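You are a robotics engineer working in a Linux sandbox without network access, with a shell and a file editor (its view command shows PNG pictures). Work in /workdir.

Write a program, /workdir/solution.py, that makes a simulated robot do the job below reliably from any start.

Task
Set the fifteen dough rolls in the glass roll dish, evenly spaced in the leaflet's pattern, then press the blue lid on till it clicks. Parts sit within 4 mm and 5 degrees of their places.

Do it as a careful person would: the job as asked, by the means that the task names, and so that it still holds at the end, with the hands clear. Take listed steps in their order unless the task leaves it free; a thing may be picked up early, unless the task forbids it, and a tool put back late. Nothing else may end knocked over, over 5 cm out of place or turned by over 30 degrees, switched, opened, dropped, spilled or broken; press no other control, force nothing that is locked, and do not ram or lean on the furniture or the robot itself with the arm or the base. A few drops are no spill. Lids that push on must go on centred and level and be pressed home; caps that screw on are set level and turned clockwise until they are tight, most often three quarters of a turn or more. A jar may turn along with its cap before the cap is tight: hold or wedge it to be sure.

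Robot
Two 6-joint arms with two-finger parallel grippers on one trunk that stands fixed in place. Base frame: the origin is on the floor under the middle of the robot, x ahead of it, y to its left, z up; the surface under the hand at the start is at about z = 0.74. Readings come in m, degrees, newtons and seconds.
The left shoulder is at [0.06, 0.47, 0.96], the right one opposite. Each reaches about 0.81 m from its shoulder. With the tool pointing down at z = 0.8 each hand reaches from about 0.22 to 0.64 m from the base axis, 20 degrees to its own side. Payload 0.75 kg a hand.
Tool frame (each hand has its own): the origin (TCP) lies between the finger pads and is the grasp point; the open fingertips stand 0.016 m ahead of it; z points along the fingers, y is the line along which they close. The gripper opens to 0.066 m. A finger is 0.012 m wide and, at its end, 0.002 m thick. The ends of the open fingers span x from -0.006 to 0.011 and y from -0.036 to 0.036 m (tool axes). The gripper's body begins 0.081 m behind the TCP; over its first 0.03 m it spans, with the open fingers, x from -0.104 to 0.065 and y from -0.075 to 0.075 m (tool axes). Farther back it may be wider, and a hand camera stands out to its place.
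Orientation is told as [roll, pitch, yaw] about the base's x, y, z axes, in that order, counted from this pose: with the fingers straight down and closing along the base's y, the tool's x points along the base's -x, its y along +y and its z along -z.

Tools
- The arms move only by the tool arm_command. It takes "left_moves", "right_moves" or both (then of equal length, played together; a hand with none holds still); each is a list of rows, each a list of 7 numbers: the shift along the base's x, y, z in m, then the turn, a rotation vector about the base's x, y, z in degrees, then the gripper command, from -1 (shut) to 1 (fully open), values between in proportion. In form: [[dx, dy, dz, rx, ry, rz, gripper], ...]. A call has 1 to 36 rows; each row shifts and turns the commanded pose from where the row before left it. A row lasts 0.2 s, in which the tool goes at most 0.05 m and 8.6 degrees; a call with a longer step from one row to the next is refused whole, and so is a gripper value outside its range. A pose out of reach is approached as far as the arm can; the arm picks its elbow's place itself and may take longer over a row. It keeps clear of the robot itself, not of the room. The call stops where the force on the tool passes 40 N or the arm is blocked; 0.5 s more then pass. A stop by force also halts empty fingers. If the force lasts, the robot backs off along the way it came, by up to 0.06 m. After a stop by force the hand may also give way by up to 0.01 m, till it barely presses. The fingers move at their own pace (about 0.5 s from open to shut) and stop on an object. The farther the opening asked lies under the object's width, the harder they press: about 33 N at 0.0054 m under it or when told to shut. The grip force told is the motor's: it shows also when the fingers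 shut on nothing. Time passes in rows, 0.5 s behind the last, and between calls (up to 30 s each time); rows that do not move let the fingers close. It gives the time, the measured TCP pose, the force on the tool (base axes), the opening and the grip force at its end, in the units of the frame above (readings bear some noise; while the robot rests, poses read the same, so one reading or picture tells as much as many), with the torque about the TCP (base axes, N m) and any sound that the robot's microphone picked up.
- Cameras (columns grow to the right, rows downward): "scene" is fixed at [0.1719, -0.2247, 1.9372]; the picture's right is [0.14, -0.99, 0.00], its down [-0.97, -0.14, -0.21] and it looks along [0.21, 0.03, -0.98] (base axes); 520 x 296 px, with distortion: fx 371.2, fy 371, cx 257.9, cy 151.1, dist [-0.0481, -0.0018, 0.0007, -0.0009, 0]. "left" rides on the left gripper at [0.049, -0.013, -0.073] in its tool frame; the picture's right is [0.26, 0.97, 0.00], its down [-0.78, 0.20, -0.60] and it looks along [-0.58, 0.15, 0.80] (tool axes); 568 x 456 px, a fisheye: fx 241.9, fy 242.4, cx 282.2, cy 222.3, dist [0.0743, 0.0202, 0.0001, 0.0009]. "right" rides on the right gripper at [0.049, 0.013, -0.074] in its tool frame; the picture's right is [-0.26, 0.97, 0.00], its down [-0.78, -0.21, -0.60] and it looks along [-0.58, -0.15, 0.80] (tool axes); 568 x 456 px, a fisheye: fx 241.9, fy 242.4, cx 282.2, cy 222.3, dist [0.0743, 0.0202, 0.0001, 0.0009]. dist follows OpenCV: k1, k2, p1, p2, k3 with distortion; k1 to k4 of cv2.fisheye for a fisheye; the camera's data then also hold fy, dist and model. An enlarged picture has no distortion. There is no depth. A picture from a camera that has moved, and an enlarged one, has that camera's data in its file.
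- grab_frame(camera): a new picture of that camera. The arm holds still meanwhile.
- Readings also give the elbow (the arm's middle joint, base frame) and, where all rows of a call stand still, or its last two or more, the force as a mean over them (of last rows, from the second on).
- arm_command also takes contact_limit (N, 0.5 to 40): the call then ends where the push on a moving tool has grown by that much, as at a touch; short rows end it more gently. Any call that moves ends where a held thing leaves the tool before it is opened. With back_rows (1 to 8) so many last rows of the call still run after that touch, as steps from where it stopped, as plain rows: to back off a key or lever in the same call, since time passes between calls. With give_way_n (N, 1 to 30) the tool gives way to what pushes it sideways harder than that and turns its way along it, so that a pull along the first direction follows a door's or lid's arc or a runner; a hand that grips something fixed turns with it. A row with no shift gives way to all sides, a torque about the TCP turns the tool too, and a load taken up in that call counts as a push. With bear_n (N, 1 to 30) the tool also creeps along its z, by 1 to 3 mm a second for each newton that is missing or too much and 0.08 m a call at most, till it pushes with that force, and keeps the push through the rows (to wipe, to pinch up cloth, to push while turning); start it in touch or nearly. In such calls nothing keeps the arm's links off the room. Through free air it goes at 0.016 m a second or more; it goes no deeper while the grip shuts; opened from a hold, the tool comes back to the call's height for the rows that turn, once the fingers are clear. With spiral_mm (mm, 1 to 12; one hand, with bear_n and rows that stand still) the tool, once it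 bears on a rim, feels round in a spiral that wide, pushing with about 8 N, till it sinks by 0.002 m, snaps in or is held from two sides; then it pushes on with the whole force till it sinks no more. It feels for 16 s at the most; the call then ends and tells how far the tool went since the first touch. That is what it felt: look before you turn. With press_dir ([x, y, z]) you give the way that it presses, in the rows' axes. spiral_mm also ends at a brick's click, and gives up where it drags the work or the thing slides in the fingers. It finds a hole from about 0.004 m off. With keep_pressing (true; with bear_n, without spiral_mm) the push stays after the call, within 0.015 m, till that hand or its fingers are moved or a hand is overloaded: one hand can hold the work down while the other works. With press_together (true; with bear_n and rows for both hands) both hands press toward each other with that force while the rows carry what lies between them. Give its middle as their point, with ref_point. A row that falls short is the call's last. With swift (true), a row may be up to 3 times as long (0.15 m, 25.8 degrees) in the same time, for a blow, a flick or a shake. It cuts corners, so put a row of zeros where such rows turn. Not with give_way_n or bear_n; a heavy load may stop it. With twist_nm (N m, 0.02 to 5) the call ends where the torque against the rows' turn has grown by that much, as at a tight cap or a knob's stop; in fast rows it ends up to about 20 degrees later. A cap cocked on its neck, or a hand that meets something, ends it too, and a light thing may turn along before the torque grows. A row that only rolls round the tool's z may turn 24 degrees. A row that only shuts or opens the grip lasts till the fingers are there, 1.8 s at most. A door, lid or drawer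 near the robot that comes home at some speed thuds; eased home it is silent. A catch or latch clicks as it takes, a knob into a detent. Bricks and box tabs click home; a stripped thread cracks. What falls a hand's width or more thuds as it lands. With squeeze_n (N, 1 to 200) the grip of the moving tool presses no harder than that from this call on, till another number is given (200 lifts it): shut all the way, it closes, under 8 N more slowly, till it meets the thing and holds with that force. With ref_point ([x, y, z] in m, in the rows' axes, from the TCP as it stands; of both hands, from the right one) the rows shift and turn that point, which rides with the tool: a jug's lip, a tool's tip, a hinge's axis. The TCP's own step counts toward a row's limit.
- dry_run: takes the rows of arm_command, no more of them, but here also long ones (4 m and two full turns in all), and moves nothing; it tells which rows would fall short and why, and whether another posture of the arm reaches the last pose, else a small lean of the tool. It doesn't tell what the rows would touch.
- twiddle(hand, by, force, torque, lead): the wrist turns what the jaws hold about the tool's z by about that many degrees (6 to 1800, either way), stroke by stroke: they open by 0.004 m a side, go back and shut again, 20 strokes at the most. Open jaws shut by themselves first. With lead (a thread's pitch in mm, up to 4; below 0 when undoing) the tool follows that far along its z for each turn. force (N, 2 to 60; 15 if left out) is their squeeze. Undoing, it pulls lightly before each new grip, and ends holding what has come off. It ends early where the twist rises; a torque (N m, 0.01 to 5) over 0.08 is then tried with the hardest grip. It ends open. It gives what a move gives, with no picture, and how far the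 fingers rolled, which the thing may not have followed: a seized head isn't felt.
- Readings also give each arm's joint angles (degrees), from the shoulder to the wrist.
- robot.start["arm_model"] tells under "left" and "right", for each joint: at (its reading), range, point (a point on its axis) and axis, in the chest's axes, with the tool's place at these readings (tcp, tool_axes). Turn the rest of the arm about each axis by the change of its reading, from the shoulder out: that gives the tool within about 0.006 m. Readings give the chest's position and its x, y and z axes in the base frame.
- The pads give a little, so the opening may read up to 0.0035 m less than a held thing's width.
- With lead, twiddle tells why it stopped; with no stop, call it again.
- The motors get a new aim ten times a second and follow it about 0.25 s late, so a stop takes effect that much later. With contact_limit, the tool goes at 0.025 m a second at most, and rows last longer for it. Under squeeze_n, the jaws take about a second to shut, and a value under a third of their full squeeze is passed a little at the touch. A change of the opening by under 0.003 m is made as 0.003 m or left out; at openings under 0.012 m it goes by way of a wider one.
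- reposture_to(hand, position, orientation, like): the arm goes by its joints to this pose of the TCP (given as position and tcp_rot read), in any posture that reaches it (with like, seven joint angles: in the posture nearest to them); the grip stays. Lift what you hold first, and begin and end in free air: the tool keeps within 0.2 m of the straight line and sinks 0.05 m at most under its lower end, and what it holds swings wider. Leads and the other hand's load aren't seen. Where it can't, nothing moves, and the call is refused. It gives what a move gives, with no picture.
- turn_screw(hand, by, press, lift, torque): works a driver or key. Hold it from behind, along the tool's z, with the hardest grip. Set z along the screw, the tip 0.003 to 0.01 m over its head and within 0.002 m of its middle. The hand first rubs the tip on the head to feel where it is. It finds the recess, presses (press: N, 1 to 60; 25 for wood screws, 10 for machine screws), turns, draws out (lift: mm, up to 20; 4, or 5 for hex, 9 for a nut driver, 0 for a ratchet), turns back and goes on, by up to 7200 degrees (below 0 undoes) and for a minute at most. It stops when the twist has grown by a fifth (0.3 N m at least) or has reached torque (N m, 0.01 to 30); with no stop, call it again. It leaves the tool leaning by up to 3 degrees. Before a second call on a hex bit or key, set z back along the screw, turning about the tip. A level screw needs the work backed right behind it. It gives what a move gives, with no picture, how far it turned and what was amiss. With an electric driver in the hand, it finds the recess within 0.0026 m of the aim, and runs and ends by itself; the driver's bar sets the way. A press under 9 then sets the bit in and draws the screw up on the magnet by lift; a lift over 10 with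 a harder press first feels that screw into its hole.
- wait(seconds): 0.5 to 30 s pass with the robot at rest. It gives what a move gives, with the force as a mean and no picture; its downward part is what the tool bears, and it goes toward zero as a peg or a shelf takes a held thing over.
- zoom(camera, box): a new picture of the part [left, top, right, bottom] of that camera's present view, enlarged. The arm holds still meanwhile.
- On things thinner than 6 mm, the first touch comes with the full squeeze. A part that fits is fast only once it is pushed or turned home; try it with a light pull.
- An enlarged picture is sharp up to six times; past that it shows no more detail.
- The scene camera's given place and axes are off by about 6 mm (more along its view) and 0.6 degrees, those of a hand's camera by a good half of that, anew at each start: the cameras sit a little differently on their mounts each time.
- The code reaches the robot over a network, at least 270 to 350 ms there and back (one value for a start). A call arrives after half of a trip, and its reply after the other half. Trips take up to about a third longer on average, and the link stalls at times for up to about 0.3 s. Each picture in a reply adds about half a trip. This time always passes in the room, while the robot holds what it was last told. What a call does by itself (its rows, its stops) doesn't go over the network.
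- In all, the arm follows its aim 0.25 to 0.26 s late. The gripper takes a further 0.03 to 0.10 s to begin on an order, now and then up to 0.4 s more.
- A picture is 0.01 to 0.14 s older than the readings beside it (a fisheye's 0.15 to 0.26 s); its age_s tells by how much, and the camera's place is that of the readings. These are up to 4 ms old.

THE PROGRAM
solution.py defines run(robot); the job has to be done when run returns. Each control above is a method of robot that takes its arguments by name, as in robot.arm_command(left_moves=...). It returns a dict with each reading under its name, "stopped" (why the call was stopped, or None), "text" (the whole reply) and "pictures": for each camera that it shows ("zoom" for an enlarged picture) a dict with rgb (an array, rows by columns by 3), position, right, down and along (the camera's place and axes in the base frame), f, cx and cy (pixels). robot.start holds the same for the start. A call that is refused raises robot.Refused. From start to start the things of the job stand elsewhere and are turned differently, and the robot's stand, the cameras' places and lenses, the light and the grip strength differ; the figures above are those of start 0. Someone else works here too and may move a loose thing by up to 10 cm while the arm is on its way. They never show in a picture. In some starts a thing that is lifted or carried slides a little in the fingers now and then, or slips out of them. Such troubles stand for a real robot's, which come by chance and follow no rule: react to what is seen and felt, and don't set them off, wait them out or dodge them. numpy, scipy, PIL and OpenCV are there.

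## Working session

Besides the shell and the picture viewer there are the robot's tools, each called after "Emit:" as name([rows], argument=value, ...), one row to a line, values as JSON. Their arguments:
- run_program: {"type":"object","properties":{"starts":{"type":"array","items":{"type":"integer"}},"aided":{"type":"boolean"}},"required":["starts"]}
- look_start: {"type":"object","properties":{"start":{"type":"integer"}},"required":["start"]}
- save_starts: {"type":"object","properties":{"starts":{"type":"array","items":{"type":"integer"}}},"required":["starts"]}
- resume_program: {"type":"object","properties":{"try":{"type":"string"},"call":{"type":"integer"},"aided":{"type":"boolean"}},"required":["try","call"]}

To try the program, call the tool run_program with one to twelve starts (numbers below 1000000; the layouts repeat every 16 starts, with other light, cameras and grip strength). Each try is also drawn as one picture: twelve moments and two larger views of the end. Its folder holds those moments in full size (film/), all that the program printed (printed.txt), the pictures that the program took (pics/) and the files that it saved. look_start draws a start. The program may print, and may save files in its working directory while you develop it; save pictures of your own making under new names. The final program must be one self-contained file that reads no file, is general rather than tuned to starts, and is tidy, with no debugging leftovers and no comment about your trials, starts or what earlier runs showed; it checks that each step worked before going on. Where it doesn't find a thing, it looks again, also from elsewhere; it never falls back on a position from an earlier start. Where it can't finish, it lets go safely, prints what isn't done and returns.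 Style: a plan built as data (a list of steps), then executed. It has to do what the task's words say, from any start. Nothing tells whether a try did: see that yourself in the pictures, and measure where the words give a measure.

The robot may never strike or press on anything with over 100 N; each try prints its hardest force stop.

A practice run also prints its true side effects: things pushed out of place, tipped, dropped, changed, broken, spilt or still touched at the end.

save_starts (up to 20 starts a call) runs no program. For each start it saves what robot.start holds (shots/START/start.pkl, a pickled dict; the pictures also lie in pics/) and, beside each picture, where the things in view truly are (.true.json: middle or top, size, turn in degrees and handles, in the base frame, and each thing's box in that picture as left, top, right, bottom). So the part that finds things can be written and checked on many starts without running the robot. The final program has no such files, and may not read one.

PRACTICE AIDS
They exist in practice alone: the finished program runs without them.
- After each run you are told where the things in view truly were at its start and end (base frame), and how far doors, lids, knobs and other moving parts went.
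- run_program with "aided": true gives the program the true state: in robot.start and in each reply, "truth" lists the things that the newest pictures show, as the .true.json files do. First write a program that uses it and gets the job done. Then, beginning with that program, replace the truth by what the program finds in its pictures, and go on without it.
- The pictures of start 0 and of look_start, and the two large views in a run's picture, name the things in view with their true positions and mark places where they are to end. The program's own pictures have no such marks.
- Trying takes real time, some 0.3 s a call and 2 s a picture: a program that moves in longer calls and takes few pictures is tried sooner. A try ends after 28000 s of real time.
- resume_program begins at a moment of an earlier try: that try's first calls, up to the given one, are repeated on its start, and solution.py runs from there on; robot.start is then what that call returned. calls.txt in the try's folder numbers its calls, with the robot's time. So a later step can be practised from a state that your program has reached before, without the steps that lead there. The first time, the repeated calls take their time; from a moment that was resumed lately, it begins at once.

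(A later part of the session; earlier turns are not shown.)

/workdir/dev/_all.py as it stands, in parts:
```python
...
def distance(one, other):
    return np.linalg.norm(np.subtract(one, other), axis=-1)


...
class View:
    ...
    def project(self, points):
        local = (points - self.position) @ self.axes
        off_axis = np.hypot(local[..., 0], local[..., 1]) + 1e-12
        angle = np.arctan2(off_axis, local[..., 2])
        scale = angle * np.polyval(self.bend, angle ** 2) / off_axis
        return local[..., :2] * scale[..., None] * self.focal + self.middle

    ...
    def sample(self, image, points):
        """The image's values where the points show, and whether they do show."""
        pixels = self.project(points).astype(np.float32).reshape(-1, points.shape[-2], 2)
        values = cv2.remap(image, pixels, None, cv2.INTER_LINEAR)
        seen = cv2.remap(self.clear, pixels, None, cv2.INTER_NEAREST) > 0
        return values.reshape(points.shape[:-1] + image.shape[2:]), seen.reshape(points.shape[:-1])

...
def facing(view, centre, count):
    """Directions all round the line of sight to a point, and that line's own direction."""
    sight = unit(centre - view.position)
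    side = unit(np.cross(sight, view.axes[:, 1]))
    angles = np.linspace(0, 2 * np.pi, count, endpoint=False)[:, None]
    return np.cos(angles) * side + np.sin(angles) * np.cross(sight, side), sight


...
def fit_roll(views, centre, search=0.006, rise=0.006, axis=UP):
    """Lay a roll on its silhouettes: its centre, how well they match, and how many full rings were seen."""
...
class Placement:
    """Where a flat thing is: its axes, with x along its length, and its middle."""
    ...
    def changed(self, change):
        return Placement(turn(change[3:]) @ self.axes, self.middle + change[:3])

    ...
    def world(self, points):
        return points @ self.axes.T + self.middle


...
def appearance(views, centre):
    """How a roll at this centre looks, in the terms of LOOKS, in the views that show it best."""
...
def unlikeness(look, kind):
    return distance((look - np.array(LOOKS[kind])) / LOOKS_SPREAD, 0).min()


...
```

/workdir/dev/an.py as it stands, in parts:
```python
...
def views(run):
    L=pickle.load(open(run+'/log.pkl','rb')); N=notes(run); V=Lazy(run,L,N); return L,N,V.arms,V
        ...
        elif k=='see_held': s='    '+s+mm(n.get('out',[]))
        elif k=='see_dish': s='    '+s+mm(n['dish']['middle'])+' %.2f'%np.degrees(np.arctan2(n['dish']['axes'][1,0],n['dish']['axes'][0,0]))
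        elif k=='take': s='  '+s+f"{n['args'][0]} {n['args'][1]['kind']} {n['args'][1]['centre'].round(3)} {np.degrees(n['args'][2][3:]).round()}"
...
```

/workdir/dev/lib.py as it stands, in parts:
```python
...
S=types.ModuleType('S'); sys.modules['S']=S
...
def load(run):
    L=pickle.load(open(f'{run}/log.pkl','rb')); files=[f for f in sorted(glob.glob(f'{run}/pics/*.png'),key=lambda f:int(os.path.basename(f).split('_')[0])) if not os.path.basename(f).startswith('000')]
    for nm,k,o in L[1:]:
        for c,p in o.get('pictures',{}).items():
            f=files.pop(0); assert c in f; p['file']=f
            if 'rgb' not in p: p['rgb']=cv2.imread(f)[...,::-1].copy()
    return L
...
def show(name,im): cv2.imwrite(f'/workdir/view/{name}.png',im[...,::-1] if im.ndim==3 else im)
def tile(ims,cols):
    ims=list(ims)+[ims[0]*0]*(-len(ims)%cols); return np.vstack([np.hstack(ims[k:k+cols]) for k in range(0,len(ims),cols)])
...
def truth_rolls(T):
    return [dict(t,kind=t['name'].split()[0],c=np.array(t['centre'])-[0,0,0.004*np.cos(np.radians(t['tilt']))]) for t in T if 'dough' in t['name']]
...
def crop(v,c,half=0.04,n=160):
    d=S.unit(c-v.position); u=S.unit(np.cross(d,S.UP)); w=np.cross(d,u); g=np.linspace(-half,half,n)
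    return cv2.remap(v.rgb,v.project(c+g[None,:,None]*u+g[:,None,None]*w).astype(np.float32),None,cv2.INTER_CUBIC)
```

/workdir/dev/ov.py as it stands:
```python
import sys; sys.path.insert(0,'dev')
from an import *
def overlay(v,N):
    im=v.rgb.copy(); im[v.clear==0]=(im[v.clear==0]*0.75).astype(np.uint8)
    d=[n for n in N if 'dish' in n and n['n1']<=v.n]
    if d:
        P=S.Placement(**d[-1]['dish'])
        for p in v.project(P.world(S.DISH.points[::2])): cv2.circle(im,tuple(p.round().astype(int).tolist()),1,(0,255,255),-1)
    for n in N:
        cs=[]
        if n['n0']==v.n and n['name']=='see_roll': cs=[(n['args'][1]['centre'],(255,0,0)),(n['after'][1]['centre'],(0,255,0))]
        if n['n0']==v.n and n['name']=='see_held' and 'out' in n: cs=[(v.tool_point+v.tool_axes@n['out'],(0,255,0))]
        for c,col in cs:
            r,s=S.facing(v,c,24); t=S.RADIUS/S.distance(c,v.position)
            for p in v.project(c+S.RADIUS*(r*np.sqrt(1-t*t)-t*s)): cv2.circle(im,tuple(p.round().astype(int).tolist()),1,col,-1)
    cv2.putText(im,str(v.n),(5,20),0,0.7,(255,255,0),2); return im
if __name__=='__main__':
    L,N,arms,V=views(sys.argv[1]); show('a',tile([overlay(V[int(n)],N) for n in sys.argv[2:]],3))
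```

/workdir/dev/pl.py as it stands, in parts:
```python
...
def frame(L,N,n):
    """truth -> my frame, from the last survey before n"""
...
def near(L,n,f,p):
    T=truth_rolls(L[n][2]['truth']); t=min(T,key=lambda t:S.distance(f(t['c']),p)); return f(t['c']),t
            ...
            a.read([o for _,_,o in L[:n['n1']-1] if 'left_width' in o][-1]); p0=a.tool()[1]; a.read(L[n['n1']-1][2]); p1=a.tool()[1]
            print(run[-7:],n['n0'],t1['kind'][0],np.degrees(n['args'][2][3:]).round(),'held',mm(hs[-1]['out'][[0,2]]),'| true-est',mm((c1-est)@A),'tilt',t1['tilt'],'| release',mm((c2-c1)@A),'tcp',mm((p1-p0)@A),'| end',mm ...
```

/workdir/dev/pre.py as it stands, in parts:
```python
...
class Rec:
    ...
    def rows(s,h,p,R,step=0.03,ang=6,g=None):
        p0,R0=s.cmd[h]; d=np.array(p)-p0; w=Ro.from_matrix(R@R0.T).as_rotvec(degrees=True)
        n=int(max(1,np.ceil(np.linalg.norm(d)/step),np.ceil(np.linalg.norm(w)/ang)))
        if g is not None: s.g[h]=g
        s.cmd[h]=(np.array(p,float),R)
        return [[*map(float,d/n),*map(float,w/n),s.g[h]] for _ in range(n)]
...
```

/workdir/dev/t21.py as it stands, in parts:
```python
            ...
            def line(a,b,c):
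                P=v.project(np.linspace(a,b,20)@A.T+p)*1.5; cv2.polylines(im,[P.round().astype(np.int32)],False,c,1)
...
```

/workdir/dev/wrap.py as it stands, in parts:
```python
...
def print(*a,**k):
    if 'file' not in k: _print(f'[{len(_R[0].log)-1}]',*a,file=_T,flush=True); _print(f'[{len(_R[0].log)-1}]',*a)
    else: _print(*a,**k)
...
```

```bash
cd /workdir && cat > dev/t16.py <<'E'
import sys; sys.path.insert(0,'dev')
from pl import *
rng=np.random.default_rng(0); rows=[]
def feats(v,q,kind,search):
    cc,m,r=S.fit_roll([v],q,search,0.0002); look=S.appearance([v],cc)
    disc=cc+S.facing(v,cc,32)[0]*np.linspace(0.002,0.019,8)[:,None,None]; tone,seen=v.sample(cv2.GaussianBlur(v.tone,(0,0),2),disc); t=tone[seen]
    if len(t)<20: return None
    return dict(c=cc,m=m,r=r,un=S.unlikeness(look,kind),look=look,shift=S.distance(cc,q),hue=np.std(t[:,0]-t[:,2]),crop=crop(v,cc,0.04,80))
for run in sys.argv[1:]:
    L,N,arms,V=views(run)
    for n in N:
        if n['name']!='see_roll': continue
        v=V[n['n0']]; f=frame(L,N,n['n0']); q=n['args'][1]['centre']; c,t=near(L,v.n,f,q); kind=n['args'][1]['kind']; all_=[f(x['c']) for x in truth_rolls(L[v.n][2]['truth'])]
        if t['kind']!=kind or t['tilt']>3 or S.distance(c,q)>0.012: continue
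        h=v.tool_point[2]-q[2]; e=feats(v,q,kind,0.008)
        if e: rows.append(dict(e,kind=kind,true=True,h=h,run=run,n=v.n,z=q[2]))
        for _ in range(8):
            ang=rng.uniform(0,6.3); q2=c+rng.uniform(0.015,0.06)*np.array([np.cos(ang),np.sin(ang),0])
            for kk in ('rye',) if kind!='rye' and _>2 else (kind,):
                e=feats(v,q2,kk,0.008)
                if e and min(S.distance(e['c'],u) for u in all_)>0.006 and e['r']>0.7: rows.append(dict(e,kind=kk,true=False,h=h,run=run,n=v.n,z=q[2],gap=min(S.distance(e['c'],u) for u in all_)))
pickle.dump(rows,open('dev/pres.pkl','wb'))
E
timeout 570 python3 dev/t16.py runs/010_start2 runs/010_start8 runs/010_start5 runs/010_start14 runs/008_start2 2>&1 | tail -5
cat > dev/t24.py <<'E'
import sys; sys.path.insert(0,'dev')
from lib import *
R=pickle.load(open('dev/pres.pkl','rb')); im=np.full((1000,1500,3),255,np.uint8)
for k,kind in enumerate(S.LOOKS):
    for true,col in((False,(255,0,0)),(True,(0,150,0))):
        A=[r for r in R if r['kind']==kind and r['true']==true]
        print(kind,true,len(A),{key:np.percentile([r[key] for r in A],[0,5,50,95,100]).round(3).tolist() for key in('m','un','shift','hue','r')})
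        for r in A:
            cv2.circle(im,(500*k+int(r['m']*500)+40,490-int(min(r['un'],12)*40)),2,col,-1); cv2.circle(im,(500*k+int(r['m']*500)+40,990-int(min(r['hue'],0.24)*2000)),2,col,-1)
    cv2.putText(im,kind,(500*k+300,20),0,0.7,(0,0,0),2)
    for o in(0,500):
        for x in np.arange(0,0.9,0.1): cv2.line(im,(500*k+40+int(x*500),o+490),(500*k+40+int(x*500),o+480),(0,0,0))
        for y in range(12): cv2.line(im,(500*k+10,o+490-40*y),(500*k+20,o+490-40*y),(0,0,0))
show('a',im)
E
python3 dev/t24.py
```

```text
white False 340 {'m': [-0.046, -0.003, 0.07, 0.152, 0.228], 'un': [0.801, 2.135, 5.305, 7.383, 13.832], 'shift': [0.0, 0.002, 0.007, 0.012, 0.014], 'hue': [0.003, 0.006, 0.069, 0.147, 0.24], 'r': [0.722, 0.75, 1.0, 1.0, 1.0]}
white True 136 {'m': [0.409, 0.498, 0.704, 0.818, 0.84], 'un': [0.269, 0.475, 1.776, 4.471, 5.115], 'shift': [0.0, 0.0, 0.0, 0.002, 0.011], 'hue': [0.027, 0.038, 0.087, 0.128, 0.143], 'r': [1.0, 1.0, 1.0, 1.0, 1.0]}
rye False 1685 {'m': [-0.07, -0.001, 0.068, 0.15, 0.246], 'un': [0.372, 1.425, 6.231, 7.668, 11.163], 'shift': [0.0, 0.002, 0.007, 0.012, 0.015], 'hue': [0.003, 0.006, 0.075, 0.207, 0.293], 'r': [0.722, 0.75, 1.0, 1.0, 1.0]}
rye True 100 {'m': [0.106, 0.229, 0.622, 0.715, 0.736], 'un': [0.17, 0.307, 0.908, 2.605, 6.507], 'shift': [0.0, 0.0, 0.001, 0.003, 0.005], 'hue': [0.022, 0.024, 0.032, 0.045, 0.048], 'r': [1.0, 1.0, 1.0, 1.0, 1.0]}
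poppy False 268 {'m': [-0.053, 0.006, 0.067, 0.139, 0.203], 'un': [0.434, 0.989, 3.072, 4.585, 440.433], 'shift': [0.0, 0.002, 0.008, 0.011, 0.014], 'hue': [0.003, 0.006, 0.063, 0.171, 0.203], 'r': [0.722, 0.75, 1.0, 1.0, 1.0]}
poppy True 101 {'m': [0.075, 0.201, 0.336, 0.446, 0.503], 'un': [0.386, 0.502, 1.664, 2.908, 4.086], 'shift': [0.0, 0.0, 0.001, 0.003, 0.01], 'hue': [0.039, 0.044, 0.061, 0.095, 0.111], 'r': [1.0, 1.0, 1.0, 1.0, 1.0]}
```

View /workdir/view/a.png

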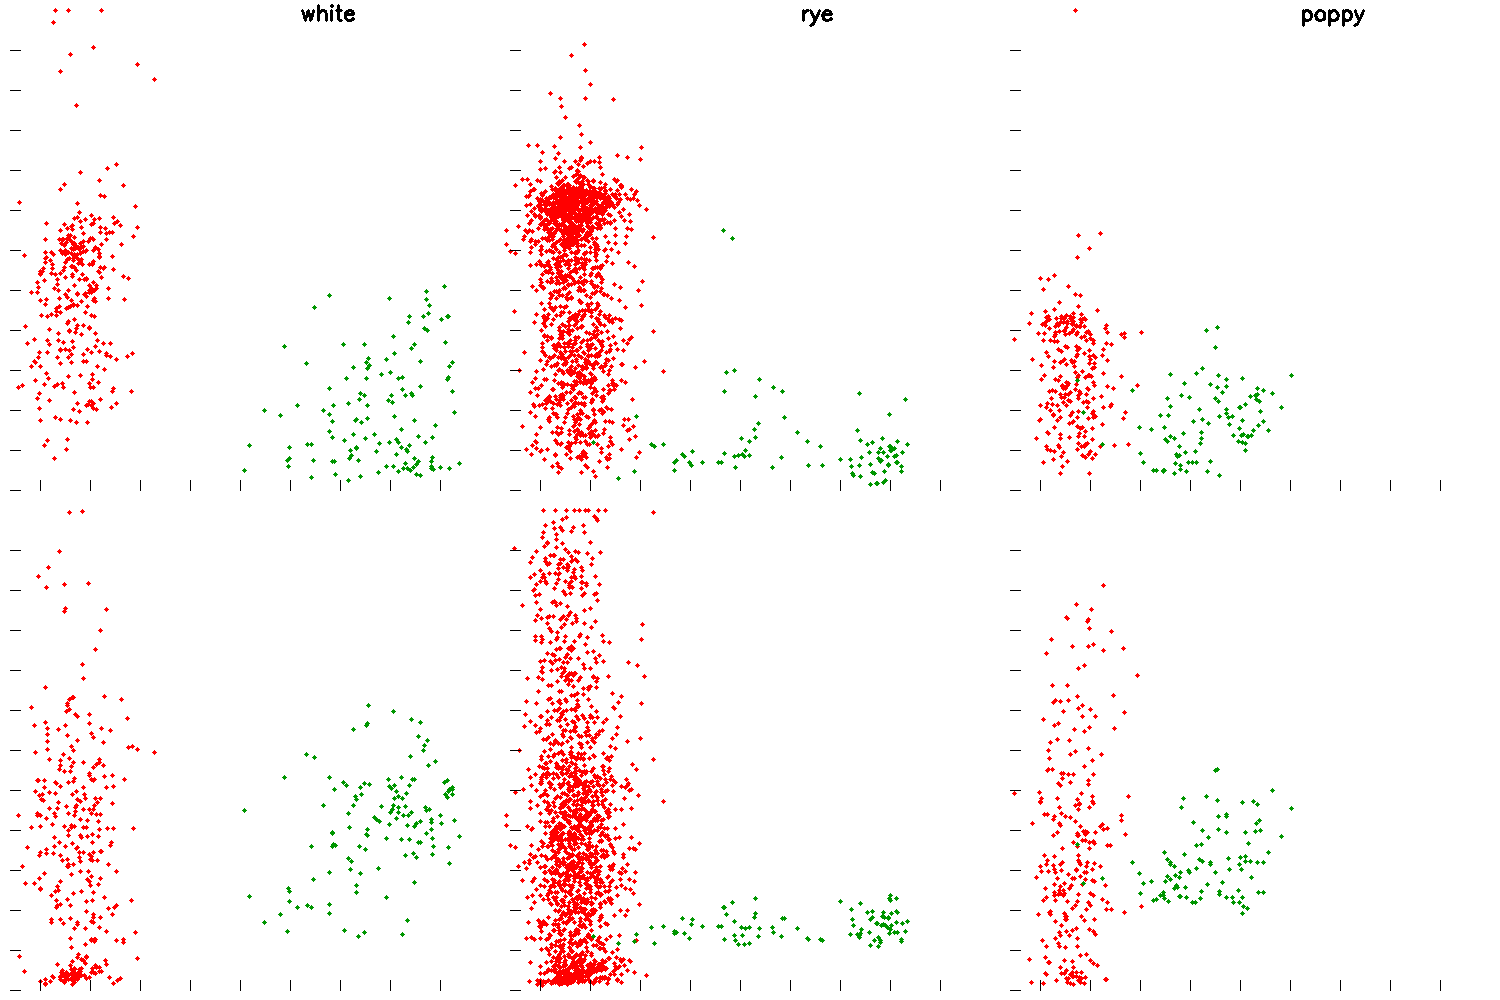

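```bash
cd /workdir && cat > dev/t25.py <<'E'
import sys; sys.path.insert(0,'dev')
from lib import *
R=pickle.load(open('dev/pres.pkl','rb'))
rules={'A':lambda r:r['m']>0.25 or (r['m']>0.05 and r['shift']<0.0035 and r['un']<3),
       'B':lambda r:r['m']>min(0.25,0.04*r['un']+20*r['shift']),
       'C':lambda r:r['m']>min(0.25,0.02*r['un']+30*r['shift']),
       'D':lambda r:r['m']>min(0.25,0.03*r['un']+25*r['shift']),
       'E':lambda r:r['m']>min(0.25,0.05+40*r['shift'])}
for k,f in rules.items():
    print(k,[(kind,sum(not f(r) for r in R if r['kind']==kind and r['true']),'%.3f'%np.mean([f(r) for r in R if r['kind']==kind and not r['true']])) for kind in S.LOOKS])
low=[r for r in R if r['true'] and r['m']<0.25]
for r in low: print(r['kind'],r['run'][-8:],r['n'],'h %.3f m %.2f un %.1f shift %.1f'%(r['h'],r['m'],r['un'],r['shift']*1000),r['look'].round(2))
fa=[r for r in R if not r['true'] and rules['D'](r)]
for r in fa: print('F',r['kind'],r['run'][-8:],r['n'],'h %.3f m %.2f un %.1f shift %.1f gap %.0f'%(r['h'],r['m'],r['un'],r['shift']*1000,r['gap']*1000),r['look'].round(2))
show('a',cv2.resize(tile([r['crop'] for r in low]+[low[0]['crop']*0]*(-len(low)%10)+[r['crop'] for r in fa],10),None,fx=1.8,fy=1.8))
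E
python3 dev/t25.py
```

```text
A [('white', 0, '0.012'), ('rye', 2, '0.015'), ('poppy', 4, '0.060')]
B [('white', 0, '0.003'), ('rye', 1, '0.007'), ('poppy', 2, '0.015')]
C [('white', 0, '0.006'), ('rye', 1, '0.012'), ('poppy', 2, '0.034')]
D [('white', 0, '0.003'), ('rye', 1, '0.006'), ('poppy', 3, '0.019')]
E [('white', 0, '0.032'), ('rye', 3, '0.014'), ('poppy', 3, '0.015')]
rye 0_start2 248 h 0.087 m 0.25 un 1.2 shift 0.4 [0.22 0.26 0.25 0.03]
poppy 0_start2 374 h 0.095 m 0.24 un 1.9 shift 7.8 [0.1  0.05 0.05 0.14]
poppy 0_start8 117 h 0.092 m 0.20 un 0.9 shift 0.7 [0.2  0.06 0.07 0.11]
poppy 0_start8 119 h 0.049 m 0.20 un 1.6 shift 0.5 [0.12 0.06 0.06 0.14]
poppy 0_start8 318 h 0.098 m 0.21 un 0.7 shift 2.5 [0.19 0.07 0.08 0.11]
poppy 0_start8 320 h 0.049 m 0.12 un 1.2 shift 0.8 [0.11 0.06 0.07 0.13]
rye 0_start8 398 h 0.087 m 0.16 un 0.3 shift 3.3 [0.04 0.27 0.26 0.02]
rye 0_start8 400 h 0.050 m 0.23 un 1.1 shift 0.1 [-0.09  0.27  0.25  0.03]
poppy 0_start5 354 h 0.052 m 0.18 un 2.5 shift 2.6 [-0.18  0.04  0.04  0.13]
poppy 0_start5 473 h 0.095 m 0.25 un 1.6 shift 5.7 [-0.08  0.05  0.06  0.12]
poppy 0_start5 475 h 0.093 m 0.25 un 0.5 shift 2.0 [0.05 0.06 0.08 0.11]
poppy 0_start5 504 h 0.093 m 0.25 un 0.5 shift 2.5 [0.07 0.05 0.07 0.11]
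poppy 0_start5 506 h 0.094 m 0.25 un 0.5 shift 0.1 [0.06 0.06 0.08 0.11]
poppy 0_start5 521 h 0.095 m 0.23 un 0.5 shift 3.8 [0.05 0.06 0.08 0.11]
poppy 0_start5 523 h 0.093 m 0.23 un 0.5 shift 0.1 [0.06 0.06 0.07 0.11]
poppy 0_start5 525 h 0.048 m 0.22 un 1.5 shift 0.4 [0.02 0.06 0.07 0.13]
rye 0_start5 685 h 0.088 m 0.19 un 0.5 shift 0.1 [0.1  0.25 0.25 0.03]
poppy _start14 2432 h 0.087 m 0.09 un 2.0 shift 4.0 [-0.07  0.03  0.05  0.13]
poppy _start14 2434 h 0.048 m 0.08 un 2.8 shift 0.6 [-0.19  0.03  0.04  0.14]
rye _start14 2704 h 0.089 m 0.11 un 1.2 shift 4.2 [-0.01  0.21  0.23  0.03]
rye _start14 2707 h 0.050 m 0.19 un 1.9 shift 5.0 [-0.16  0.22  0.23  0.03]
rye 8_start2 478 h 0.089 m 0.22 un 1.2 shift 0.5 [0.22 0.26 0.25 0.03]
F rye 0_start2 71 h 0.094 m 0.10 un 1.6 shift 2.0 gap 22 [0.21 0.22 0.22 0.04]
F rye 0_start2 459 h 0.088 m 0.11 un 1.4 shift 3.0 gap 48 [0.18 0.26 0.31 0.03]
F poppy 0_start8 117 h 0.092 m 0.17 un 1.8 shift 1.6 gap 15 [0.24 0.13 0.13 0.11]
F poppy 0_start8 137 h 0.049 m 0.14 un 2.6 shift 2.2 gap 28 [0.17 0.13 0.14 0.05]
F rye 0_start8 169 h 0.091 m 0.12 un 1.4 shift 2.6 gap 46 [0.23 0.27 0.29 0.03]
F rye 0_start8 355 h 0.087 m 0.11 un 1.9 shift 0.2 gap 30 [0.25 0.23 0.28 0.05]
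F rye 0_start8 400 h 0.050 m 0.16 un 1.0 shift 3.9 gap 37 [0.1  0.28 0.3  0.03]
F poppy 0_start5 611 h 0.100 m 0.09 un 0.8 shift 2.1 gap 18 [0.12 0.04 0.06 0.09]
F rye 0_start5 685 h 0.088 m 0.11 un 0.4 shift 2.8 gap 21 [0.09 0.26 0.27 0.03]
F rye 0_start5 687 h 0.050 m 0.20 un 1.0 shift 4.7 gap 24 [0.08 0.24 0.25 0.04]
F poppy 0_start5 1253 h 0.091 m 0.04 un 0.4 shift 0.3 gap 20 [0.15 0.05 0.08 0.1 ]
F rye _start14 2601 h 0.089 m 0.13 un 0.8 shift 3.1 gap 50 [0.03 0.23 0.26 0.03]
F rye _start14 2653 h 0.088 m 0.19 un 0.8 shift 3.6 gap 29 [0.14 0.25 0.29 0.03]
F poppy _start14 2898 h 0.051 m 0.15 un 2.6 shift 1.6 gap 19 [-0.12  0.12  0.15  0.13]
F white 8_start2 233 h 0.050 m 0.18 un 2.5 shift 3.2 gap 46 [0.44 0.12 0.13 0.03]
F rye 8_start2 393 h 0.094 m 0.10 un 0.6 shift 2.2 gap 16 [0.08 0.25 0.26 0.03]
```

View /workdir/view/a.png

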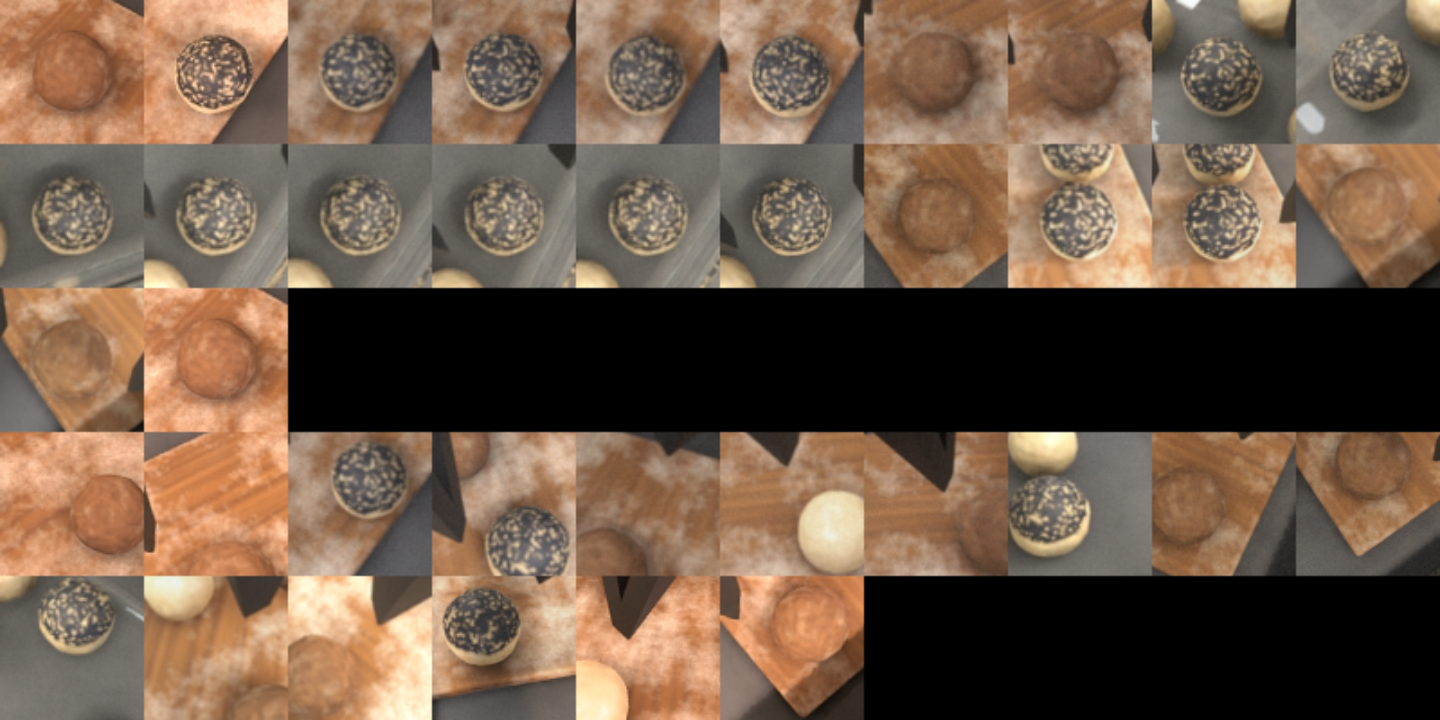

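```bash
cd /workdir && timeout 280 python3 dev/pl.py runs/010_start2 runs/010_start8 runs/010_start14 2>&1 | cut -c1-170 | tail -60
```

```text
Traceback (most recent call last):
  File "/workdir/dev/pl.py", line 21, in <module>
    f=frame(L,N,n['n0']); g=n['after'][3]; v=V[hs[-1]['n0']]; est=v.tool_point+v.tool_axes@hs[-1]['out']; A=S.turn(S.UP*n['args'][2][5])
                            ~~~~~~~~~~^^^
IndexError: list index out of range
```

```bash
cd /workdir && cat > dev/t26.py <<'E'
import sys; sys.path.insert(0,'dev')
from an import *
rng=np.random.default_rng(0); T=[];F=[]
for run in sys.argv[1:]:
    L,N,arms,V=views(run)
    for n in N:
        if n['name']!='see_dish': continue
        v=V[n['n0']]; D=S.Placement(**n['dish'])
        p,m,r=S.DISH.fit([v],D,0.003); T.append([m,r,S.distance(p.middle,D.middle)*1000])
        for _ in range(8):
            a=rng.uniform(0,6.3); d=rng.uniform(0.012,0.1); p,m,r=S.DISH.fit([v],D.changed(np.array([d*np.cos(a),d*np.sin(a),0,0,0,rng.uniform(-.1,.1)])),0.003); F.append([m,r])
T=np.array(T);F=np.array(F); print(len(T),np.percentile(T,[0,5,25,50,95,100],axis=0).T.round(2)); print(np.percentile(F,[0,50,90,95,99,100],axis=0).T.round(2)); print(T[np.argsort(T[:,0])[:8]])
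E
timeout 280 python3 dev/t26.py runs/010_start2 runs/010_start8 runs/010_start14 runs/010_start5 runs/008_start2 runs/008_start8
```

```text
124 [[-0.1   0.28  0.49  0.65  0.87  0.9 ]
 [ 0.17  0.21  0.25  0.28  0.46  0.61]
 [ 0.01  0.03  0.09  0.37  1.15  1.51]]
[[-0.46  0.03  0.21  0.3   0.48  0.63]
 [ 0.09  0.28  0.42  0.47  0.57  0.62]]
[[-0.103   0.2938  0.1787]
 [ 0.0581  0.2625  0.3714]
 [ 0.0759  0.2875  0.2895]
 [ 0.1085  0.2687  0.4961]
 [ 0.2015  0.25    1.2257]
 [ 0.2576  0.2625  0.2345]
 [ 0.2792  0.2875  0.0309]
 [ 0.2868  0.25    0.1345]]
```

```bash
cd /workdir && sed -i "s/g=n\['after'\]\[3\]/g=n['after'][2]/; s/n\['args'\]\[2\]\[5\]/n['args'][1][5]/; s/n\['args'\]\[2\]\[3:\]/n['args'][1][3:]/" dev/pl.py && timeout 280 python3 dev/pl.py runs/010_start2 runs/010_start8 runs/010_start14 2>&1 | cut -c1-170 | tail -60
```

```text
_start2 60 w [-0.  0. 85.] held -0.5 6.7 | true-est 0.7 -0.2 -0.4 tilt 0 | release -1.2 2.9 -0.0 tcp -1.0 1.0 -1.5 | end -0.7 2.2 seen-true 0.8 -0.6
_start2 79 r [ 10.   9. 132.] held 3.2 9.7 | true-est 0.1 -0.4 0.7 tilt 0 | release -0.8 2.1 -0.0 tcp 0.4 0.7 0.2 | end -0.7 2.4 seen-true 0.4 -0.6
_start2 99 w [  8.  11. -36.] held -0.1 6.7 | true-est -1.3 0.2 1.5 tilt 1 | release 0.6 -0.8 -1.0 tcp -0.6 -0.9 -0.8 | end -0.5 -0.6 seen-true 0.8 -0.5
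_start2 115 w [-0.  0.  3.] held 0.4 7.8 | true-est 0.0 0.4 0.2 tilt 0 | release 0.0 0.0 0.0 tcp -0.1 -0.1 -0.3 | end 0.3 0.1 seen-true 0.3 -0.4
_start2 131 w [-1.  7. 12.] held 0.9 7.0 | true-est -0.8 0.2 0.3 tilt 0 | release 0.0 0.0 0.0 tcp -1.9 0.0 -1.3 | end -0.8 -0.0 seen-true 0.5 -0.5
_start2 148 w [ 2. -7. 17.] held -0.8 6.7 | true-est -0.5 -0.0 0.3 tilt 0 | release -0.4 2.2 0.0 tcp 0.3 3.2 -0.1 | end -1.3 1.6 seen-true 1.4 -0.0
_start2 167 r [11. -9. 50.] held -2.1 5.9 | true-est -1.0 0.6 0.7 tilt 1 | release -0.1 -1.4 -1.0 tcp 0.5 -1.1 0.6 | end -1.6 -1.0 seen-true 1.2 -0.3
_start2 189 r [-10.   9.  48.] held 0.8 8.9 | true-est -1.4 0.3 2.4 tilt 3 | release 0.1 1.4 -2.0 tcp -1.0 0.4 -0.6 | end -1.7 1.5 seen-true 0.5 -0.9
_start2 214 p [ 7. -0. 88.] held 5.4 8.9 | true-est -0.1 -0.2 1.4 tilt 0 | release 5.0 -0.8 0.0 tcp 0.1 0.0 0.2 | end 0.5 -1.2 seen-true -0.5 -0.5
_start2 237 p [ 10.  10. 134.] held 0.3 8.0 | true-est -0.3 -0.7 1.7 tilt 0 | release -0.0 1.4 -0.0 tcp 0.2 -0.4 -0.3 | end 0.1 0.3 seen-true -0.0 -0.4
_start2 257 r [-17. -13. -52.] held 1.8 8.8 | true-est -0.8 0.4 1.0 tilt 1 | release -1.2 -1.6 -3.0 tcp 0.9 0.1 0.2 | end -1.5 -1.7 seen-true 0.9 0.2
_start2 345 p [-28.   1. -91.] held 3.7 10.3 | true-est -1.3 1.0 1.2 tilt 0 | release -1.0 1.0 -2.0 tcp -0.2 0.2 0.3 | end -1.4 1.8 seen-true 0.5 0.1
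_start2 379 p [ 0.  0. -4.] held -0.2 8.6 | true-est -0.1 0.4 -0.4 tilt 0 | release 0.0 0.0 0.0 tcp -0.9 0.8 -0.5 | end -0.7 0.1 seen-true 0.5 0.1
_start2 424 w [  0.  -0. -92.] held -0.1 7.0 | true-est -1.4 -0.2 0.8 tilt 0 | release 0.0 0.0 0.0 tcp -0.0 -0.7 -0.4 | end -1.3 -0.6 seen-true 1.1 0.9
_start2 465 r [-0.  0. 49.] held 0.7 8.4 | true-est -0.2 -1.0 0.0 tilt 0 | release -1.3 1.5 -0.0 tcp -0.1 0.2 -0.0 | end -0.9 0.1 seen-true 0.6 0.5
_start8 61 w [-0.  0. 77.] held 0.4 7.7 | true-est -0.3 0.3 -0.7 tilt 0 | release -0.2 1.0 -0.0 tcp -0.6 0.9 -0.8 | end -1.1 1.1 seen-true 0.1 -0.3
_start8 78 w [-0.  0.  6.] held -0.6 7.4 | true-est -0.9 0.7 -0.5 tilt 0 | release -0.1 -1.0 -0.0 tcp -0.4 0.3 -0.0 | end -0.2 -0.2 seen-true -0.3 0.0
_start8 102 w [-0.  0.  4.] held 0.8 7.3 | true-est -1.3 0.3 -0.0 tilt 1 | release -0.1 -1.0 -1.0 tcp -0.1 -0.1 0.5 | end -1.1 -0.4 seen-true 0.3 -0.1
_start8 123 p [-0.  0. 49.] held -0.2 7.7 | true-est 1.0 0.6 0.2 tilt 1 | release 0.0 0.0 -2.0 tcp 0.0 -0.8 0.5 | end 0.8 0.8 seen-true -0.1 -0.3
_start8 140 p [ 10.  10. -44.] held 2.8 9.3 | true-est -1.2 -0.2 0.1 tilt 0 | release -0.7 -0.7 -2.0 tcp -0.1 -0.4 -0.1 | end -1.9 -0.9 seen-true 0.3 0.9
_start8 158 r [ 12.   8. 124.] held -1.1 7.3 | true-est 0.0 0.7 -0.1 tilt 1 | release 0.6 0.8 -1.0 tcp 0.4 0.2 -0.1 | end 0.6 1.2 seen-true -0.4 0.8
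_start8 176 r [  -9.   11. -142.] held 0.4 9.1 | true-est -0.5 -0.5 -1.4 tilt 0 | release 0.2 -1.4 0.0 tcp 0.3 -0.3 -0.3 | end -0.5 -1.7 seen-true 0.7 0.9
_start8 199 p [-11.  -8. -54.] held 3.0 9.3 | true-est -1.6 -0.6 -0.7 tilt 1 | release -0.2 1.4 -1.0 tcp -0.2 1.5 0.2 | end -1.7 0.1 seen-true 0.4 0.4
_start8 223 r [-19. -10. -62.] held -2.8 6.3 | true-est -2.2 -1.1 -1.8 tilt 2 | release 0.5 0.9 -0.0 tcp 0.2 0.9 0.8 | end -1.5 0.1 seen-true 1.5 0.4
_start8 248 r [-21.  -0. -90.] held -0.0 8.2 | true-est -1.9 -0.8 -0.6 tilt 0 | release 1.0 1.0 -1.0 tcp -1.1 1.5 0.9 | end -1.1 0.0 seen-true 0.4 0.8
_start8 287 w [-0.  7.  3.] held 1.5 7.6 | true-est -0.5 0.6 -1.5 tilt 0 | release 1.0 -0.1 -1.0 tcp 0.2 0.1 0.2 | end 1.2 0.6 seen-true 0.6 -0.3
_start8 324 p [  0.   0. -50.] held 1.2 8.8 | true-est -1.1 -0.7 -1.2 tilt 0 | release 0.1 -1.4 -0.0 tcp -1.4 0.1 -0.9 | end -0.4 -2.0 seen-true -0.2 0.3
_start8 361 w [ 0.  0. -3.] held 0.1 6.7 | true-est -0.4 -0.2 -0.9 tilt 1 | release -1.0 1.0 0.0 tcp -0.3 -0.0 0.8 | end -0.8 0.4 seen-true 0.5 -0.5
_start8 406 r [ 5. -5. 41.] held 1.5 8.3 | true-est -0.7 0.8 -0.4 tilt 1 | release 0.0 0.0 -1.0 tcp -0.5 0.5 -0.8 | end -1.2 0.5 seen-true 0.5 -0.0
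_start8 440 w [-0.  0. 88.] held 1.1 8.9 | true-est 0.7 0.6 -2.0 tilt 0 | release 0.0 0.0 0.0 tcp -1.8 -0.9 -0.1 | end 1.0 0.7 seen-true 0.1 -0.2
start14 2093 w [-7. -1. 97.] held 1.4 7.5 | true-est -0.6 -0.3 10.4 tilt 63 | release -1.6 3.2 -3.1 tcp -0.7 0.5 -0.1 | end -1.8 2.4 seen-true -1.4 -2.3
start14 2115 w [-0.  0. 87.] held -2.3 6.0 | true-est -3.4 0.5 5.3 tilt 63 | release 18.8 4.1 -0.1 tcp 1.9 -0.6 0.2 | end 16.7 4.1 seen-true -1.9 -1.6
start14 2141 w [ 7. -2. 77.] held 1.0 7.4 | true-est 1.2 0.2 4.9 tilt 121 | release 0.0 0.0 0.0 tcp 1.0 0.1 0.2 | end 0.8 0.3 seen-true -1.8 -0.8
start14 2408 w [14. -3. 77.] held 1.7 10.2 | true-est 1.5 -0.3 -2.6 tilt 1 | release -0.2 1.0 -0.0 tcp -1.2 -0.4 -2.4 | end 1.8 0.8 seen-true -0.8 -0.7
start14 2455 p [11. -9. 52.] held 0.3 8.3 | true-est 0.6 0.1 -1.3 tilt 0 | release 1.4 -0.2 -2.0 tcp -1.3 0.6 -0.0 | end 2.4 -0.2 seen-true -0.9 -0.9
start14 2479 p [-8. 19. 24.] held 3.7 10.5 | true-est 0.4 0.3 0.0 tilt 2 | release -1.3 -0.5 -3.0 tcp 0.1 -0.2 -0.1 | end -0.9 -0.6 seen-true -1.5 -1.4
start14 2499 p [-0.  0. 14.] held 0.4 9.1 | true-est 0.7 0.8 -1.9 tilt 0 | release 0.0 0.0 0.0 tcp 0.4 0.2 0.1 | end 0.7 1.0 seen-true -0.8 -1.2
start14 2545 p [  5. -13.  22.] held 0.6 8.4 | true-est 0.7 1.2 -2.1 tilt 0 | release 0.0 0.0 0.0 tcp -0.6 0.7 -0.3 | end 1.1 0.8 seen-true -0.4 -1.8
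start14 2582 w [-9. 11. 39.] held -0.2 9.6 | true-est 0.9 -0.2 -3.0 tilt 0 | release 0.0 0.0 0.0 tcp 0.5 0.1 0.1 | end 1.3 -0.7 seen-true -0.5 -0.1
start14 2628 r [ 10.   9. 133.] held 1.8 8.8 | true-est 0.7 -0.3 -2.0 tilt 0 | release -0.7 -0.7 -1.0 tcp 0.2 -1.1 0.3 | end 0.7 -1.3 seen-true 0.2 0.4
start14 2682 r [11. -9. 51.] held 2.9 9.9 | true-est 0.6 0.3 -1.4 tilt 1 | release 0.6 -0.8 -3.0 tcp 0.2 -1.5 -1.2 | end 0.9 -0.3 seen-true -1.2 -0.6
start14 2736 r [-11.   9.  50.] held 2.0 9.4 | true-est 1.3 -0.2 -1.9 tilt 1 | release -0.6 0.8 -0.0 tcp -1.0 -0.0 0.3 | end 0.2 1.0 seen-true -1.1 -1.0
start14 2774 w [  2. -14.   7.] held -2.3 5.4 | true-est -0.6 0.4 -1.0 tilt 0 | release 1.0 -0.1 -3.0 tcp 1.6 1.0 0.6 | end -0.2 0.4 seen-true -0.3 -1.4
start14 2820 w [  9.  10. 138.] held 1.3 8.4 | true-est -0.5 -1.3 -1.3 tilt 0 | release -1.4 0.1 -1.0 tcp 0.1 -0.2 0.2 | end -0.4 -1.6 seen-true -0.8 0.8
start14 2865 r [ -9. -11. -41.] held 0.4 8.5 | true-est -0.8 1.3 -2.4 tilt 0 | release -0.1 -1.4 -0.0 tcp 0.2 0.3 -0.0 | end -0.2 -0.3 seen-true 1.4 -0.8
start14 2905 p [ -2. -14.  -9.] held -2.0 7.1 | true-est -2.2 1.1 -0.1 tilt 1 | release 1.1 -0.8 -4.0 tcp -0.2 -0.3 0.2 | end -0.5 0.4 seen-true 0.2 -1.4
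start14 2953 w [  1. -14.   6.] held -0.2 5.6 | true-est -0.5 1.7 -0.7 tilt 1 | release -0.9 1.1 -3.0 tcp -0.5 0.4 0.5 | end -1.0 3.2 seen-true -0.3 -1.1
start14 2979 w [ 1. -7.  6.] held 1.1 9.1 | true-est -0.0 1.4 -2.6 tilt 0 | release 0.0 0.0 0.0 tcp -0.2 0.1 -0.8 | end -0.2 1.1 seen-true 0.3 -1.9
start14 3018 w [-14.  -1. -86.] held -2.3 5.5 | true-est -1.7 0.6 -1.3 tilt 1 | release 1.0 -0.1 -2.0 tcp 0.1 0.8 -0.1 | end -0.3 0.5 seen-true 1.7 0.0
start14 3061 r [14.  2. 97.] held 1.3 7.7 | true-est 0.9 -0.6 -1.1 tilt 0 | release 0.0 0.0 0.0 tcp 0.4 0.1 0.1 | end 0.6 -0.7 seen-true -1.2 0.4
```

```bash
cd /workdir && cat > dev/t27.py <<'E'
import sys; sys.path.insert(0,'dev')
from ov import *
ims=[]
for run in sys.argv[1:]:
    L,N,arms,V=views(run)
    for n in N:
        if n['name']!='see_dish': continue
        v=V[n['n0']]; D=S.Placement(**n['dish'])
        p,m,r=S.DISH.fit([v],D,0.003)
        if m<0.26: print(run,v.n,m,D.middle); im=v.rgb.copy(); [cv2.circle(im,tuple(p.round().astype(int).tolist()),1,(0,255,255),-1) for p in v.project(D.world(S.DISH.points[::3]))]; ims.append(im)
show('a',tile(ims[:6],3))
E
timeout 280 python3 dev/t27.py runs/010_start2 runs/010_start8 runs/010_start14 runs/010_start5 runs/008_start2 runs/008_start8
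```

```text
runs/010_start5 239 -0.10303102274378283 [ 0.4079 -0.2106  0.7955]
runs/010_start5 452 0.07588514321022276 [ 0.4079 -0.2106  0.7955]
runs/010_start5 643 0.10852950930939315 [ 0.4079 -0.2106  0.7955]
runs/010_start5 666 0.05813884795442232 [ 0.4079 -0.2106  0.7955]
runs/010_start5 708 0.2575996605081266 [ 0.4079 -0.2106  0.7955]
runs/010_start5 861 0.20148923247103925 [ 0.4077 -0.2117  0.7962]
```

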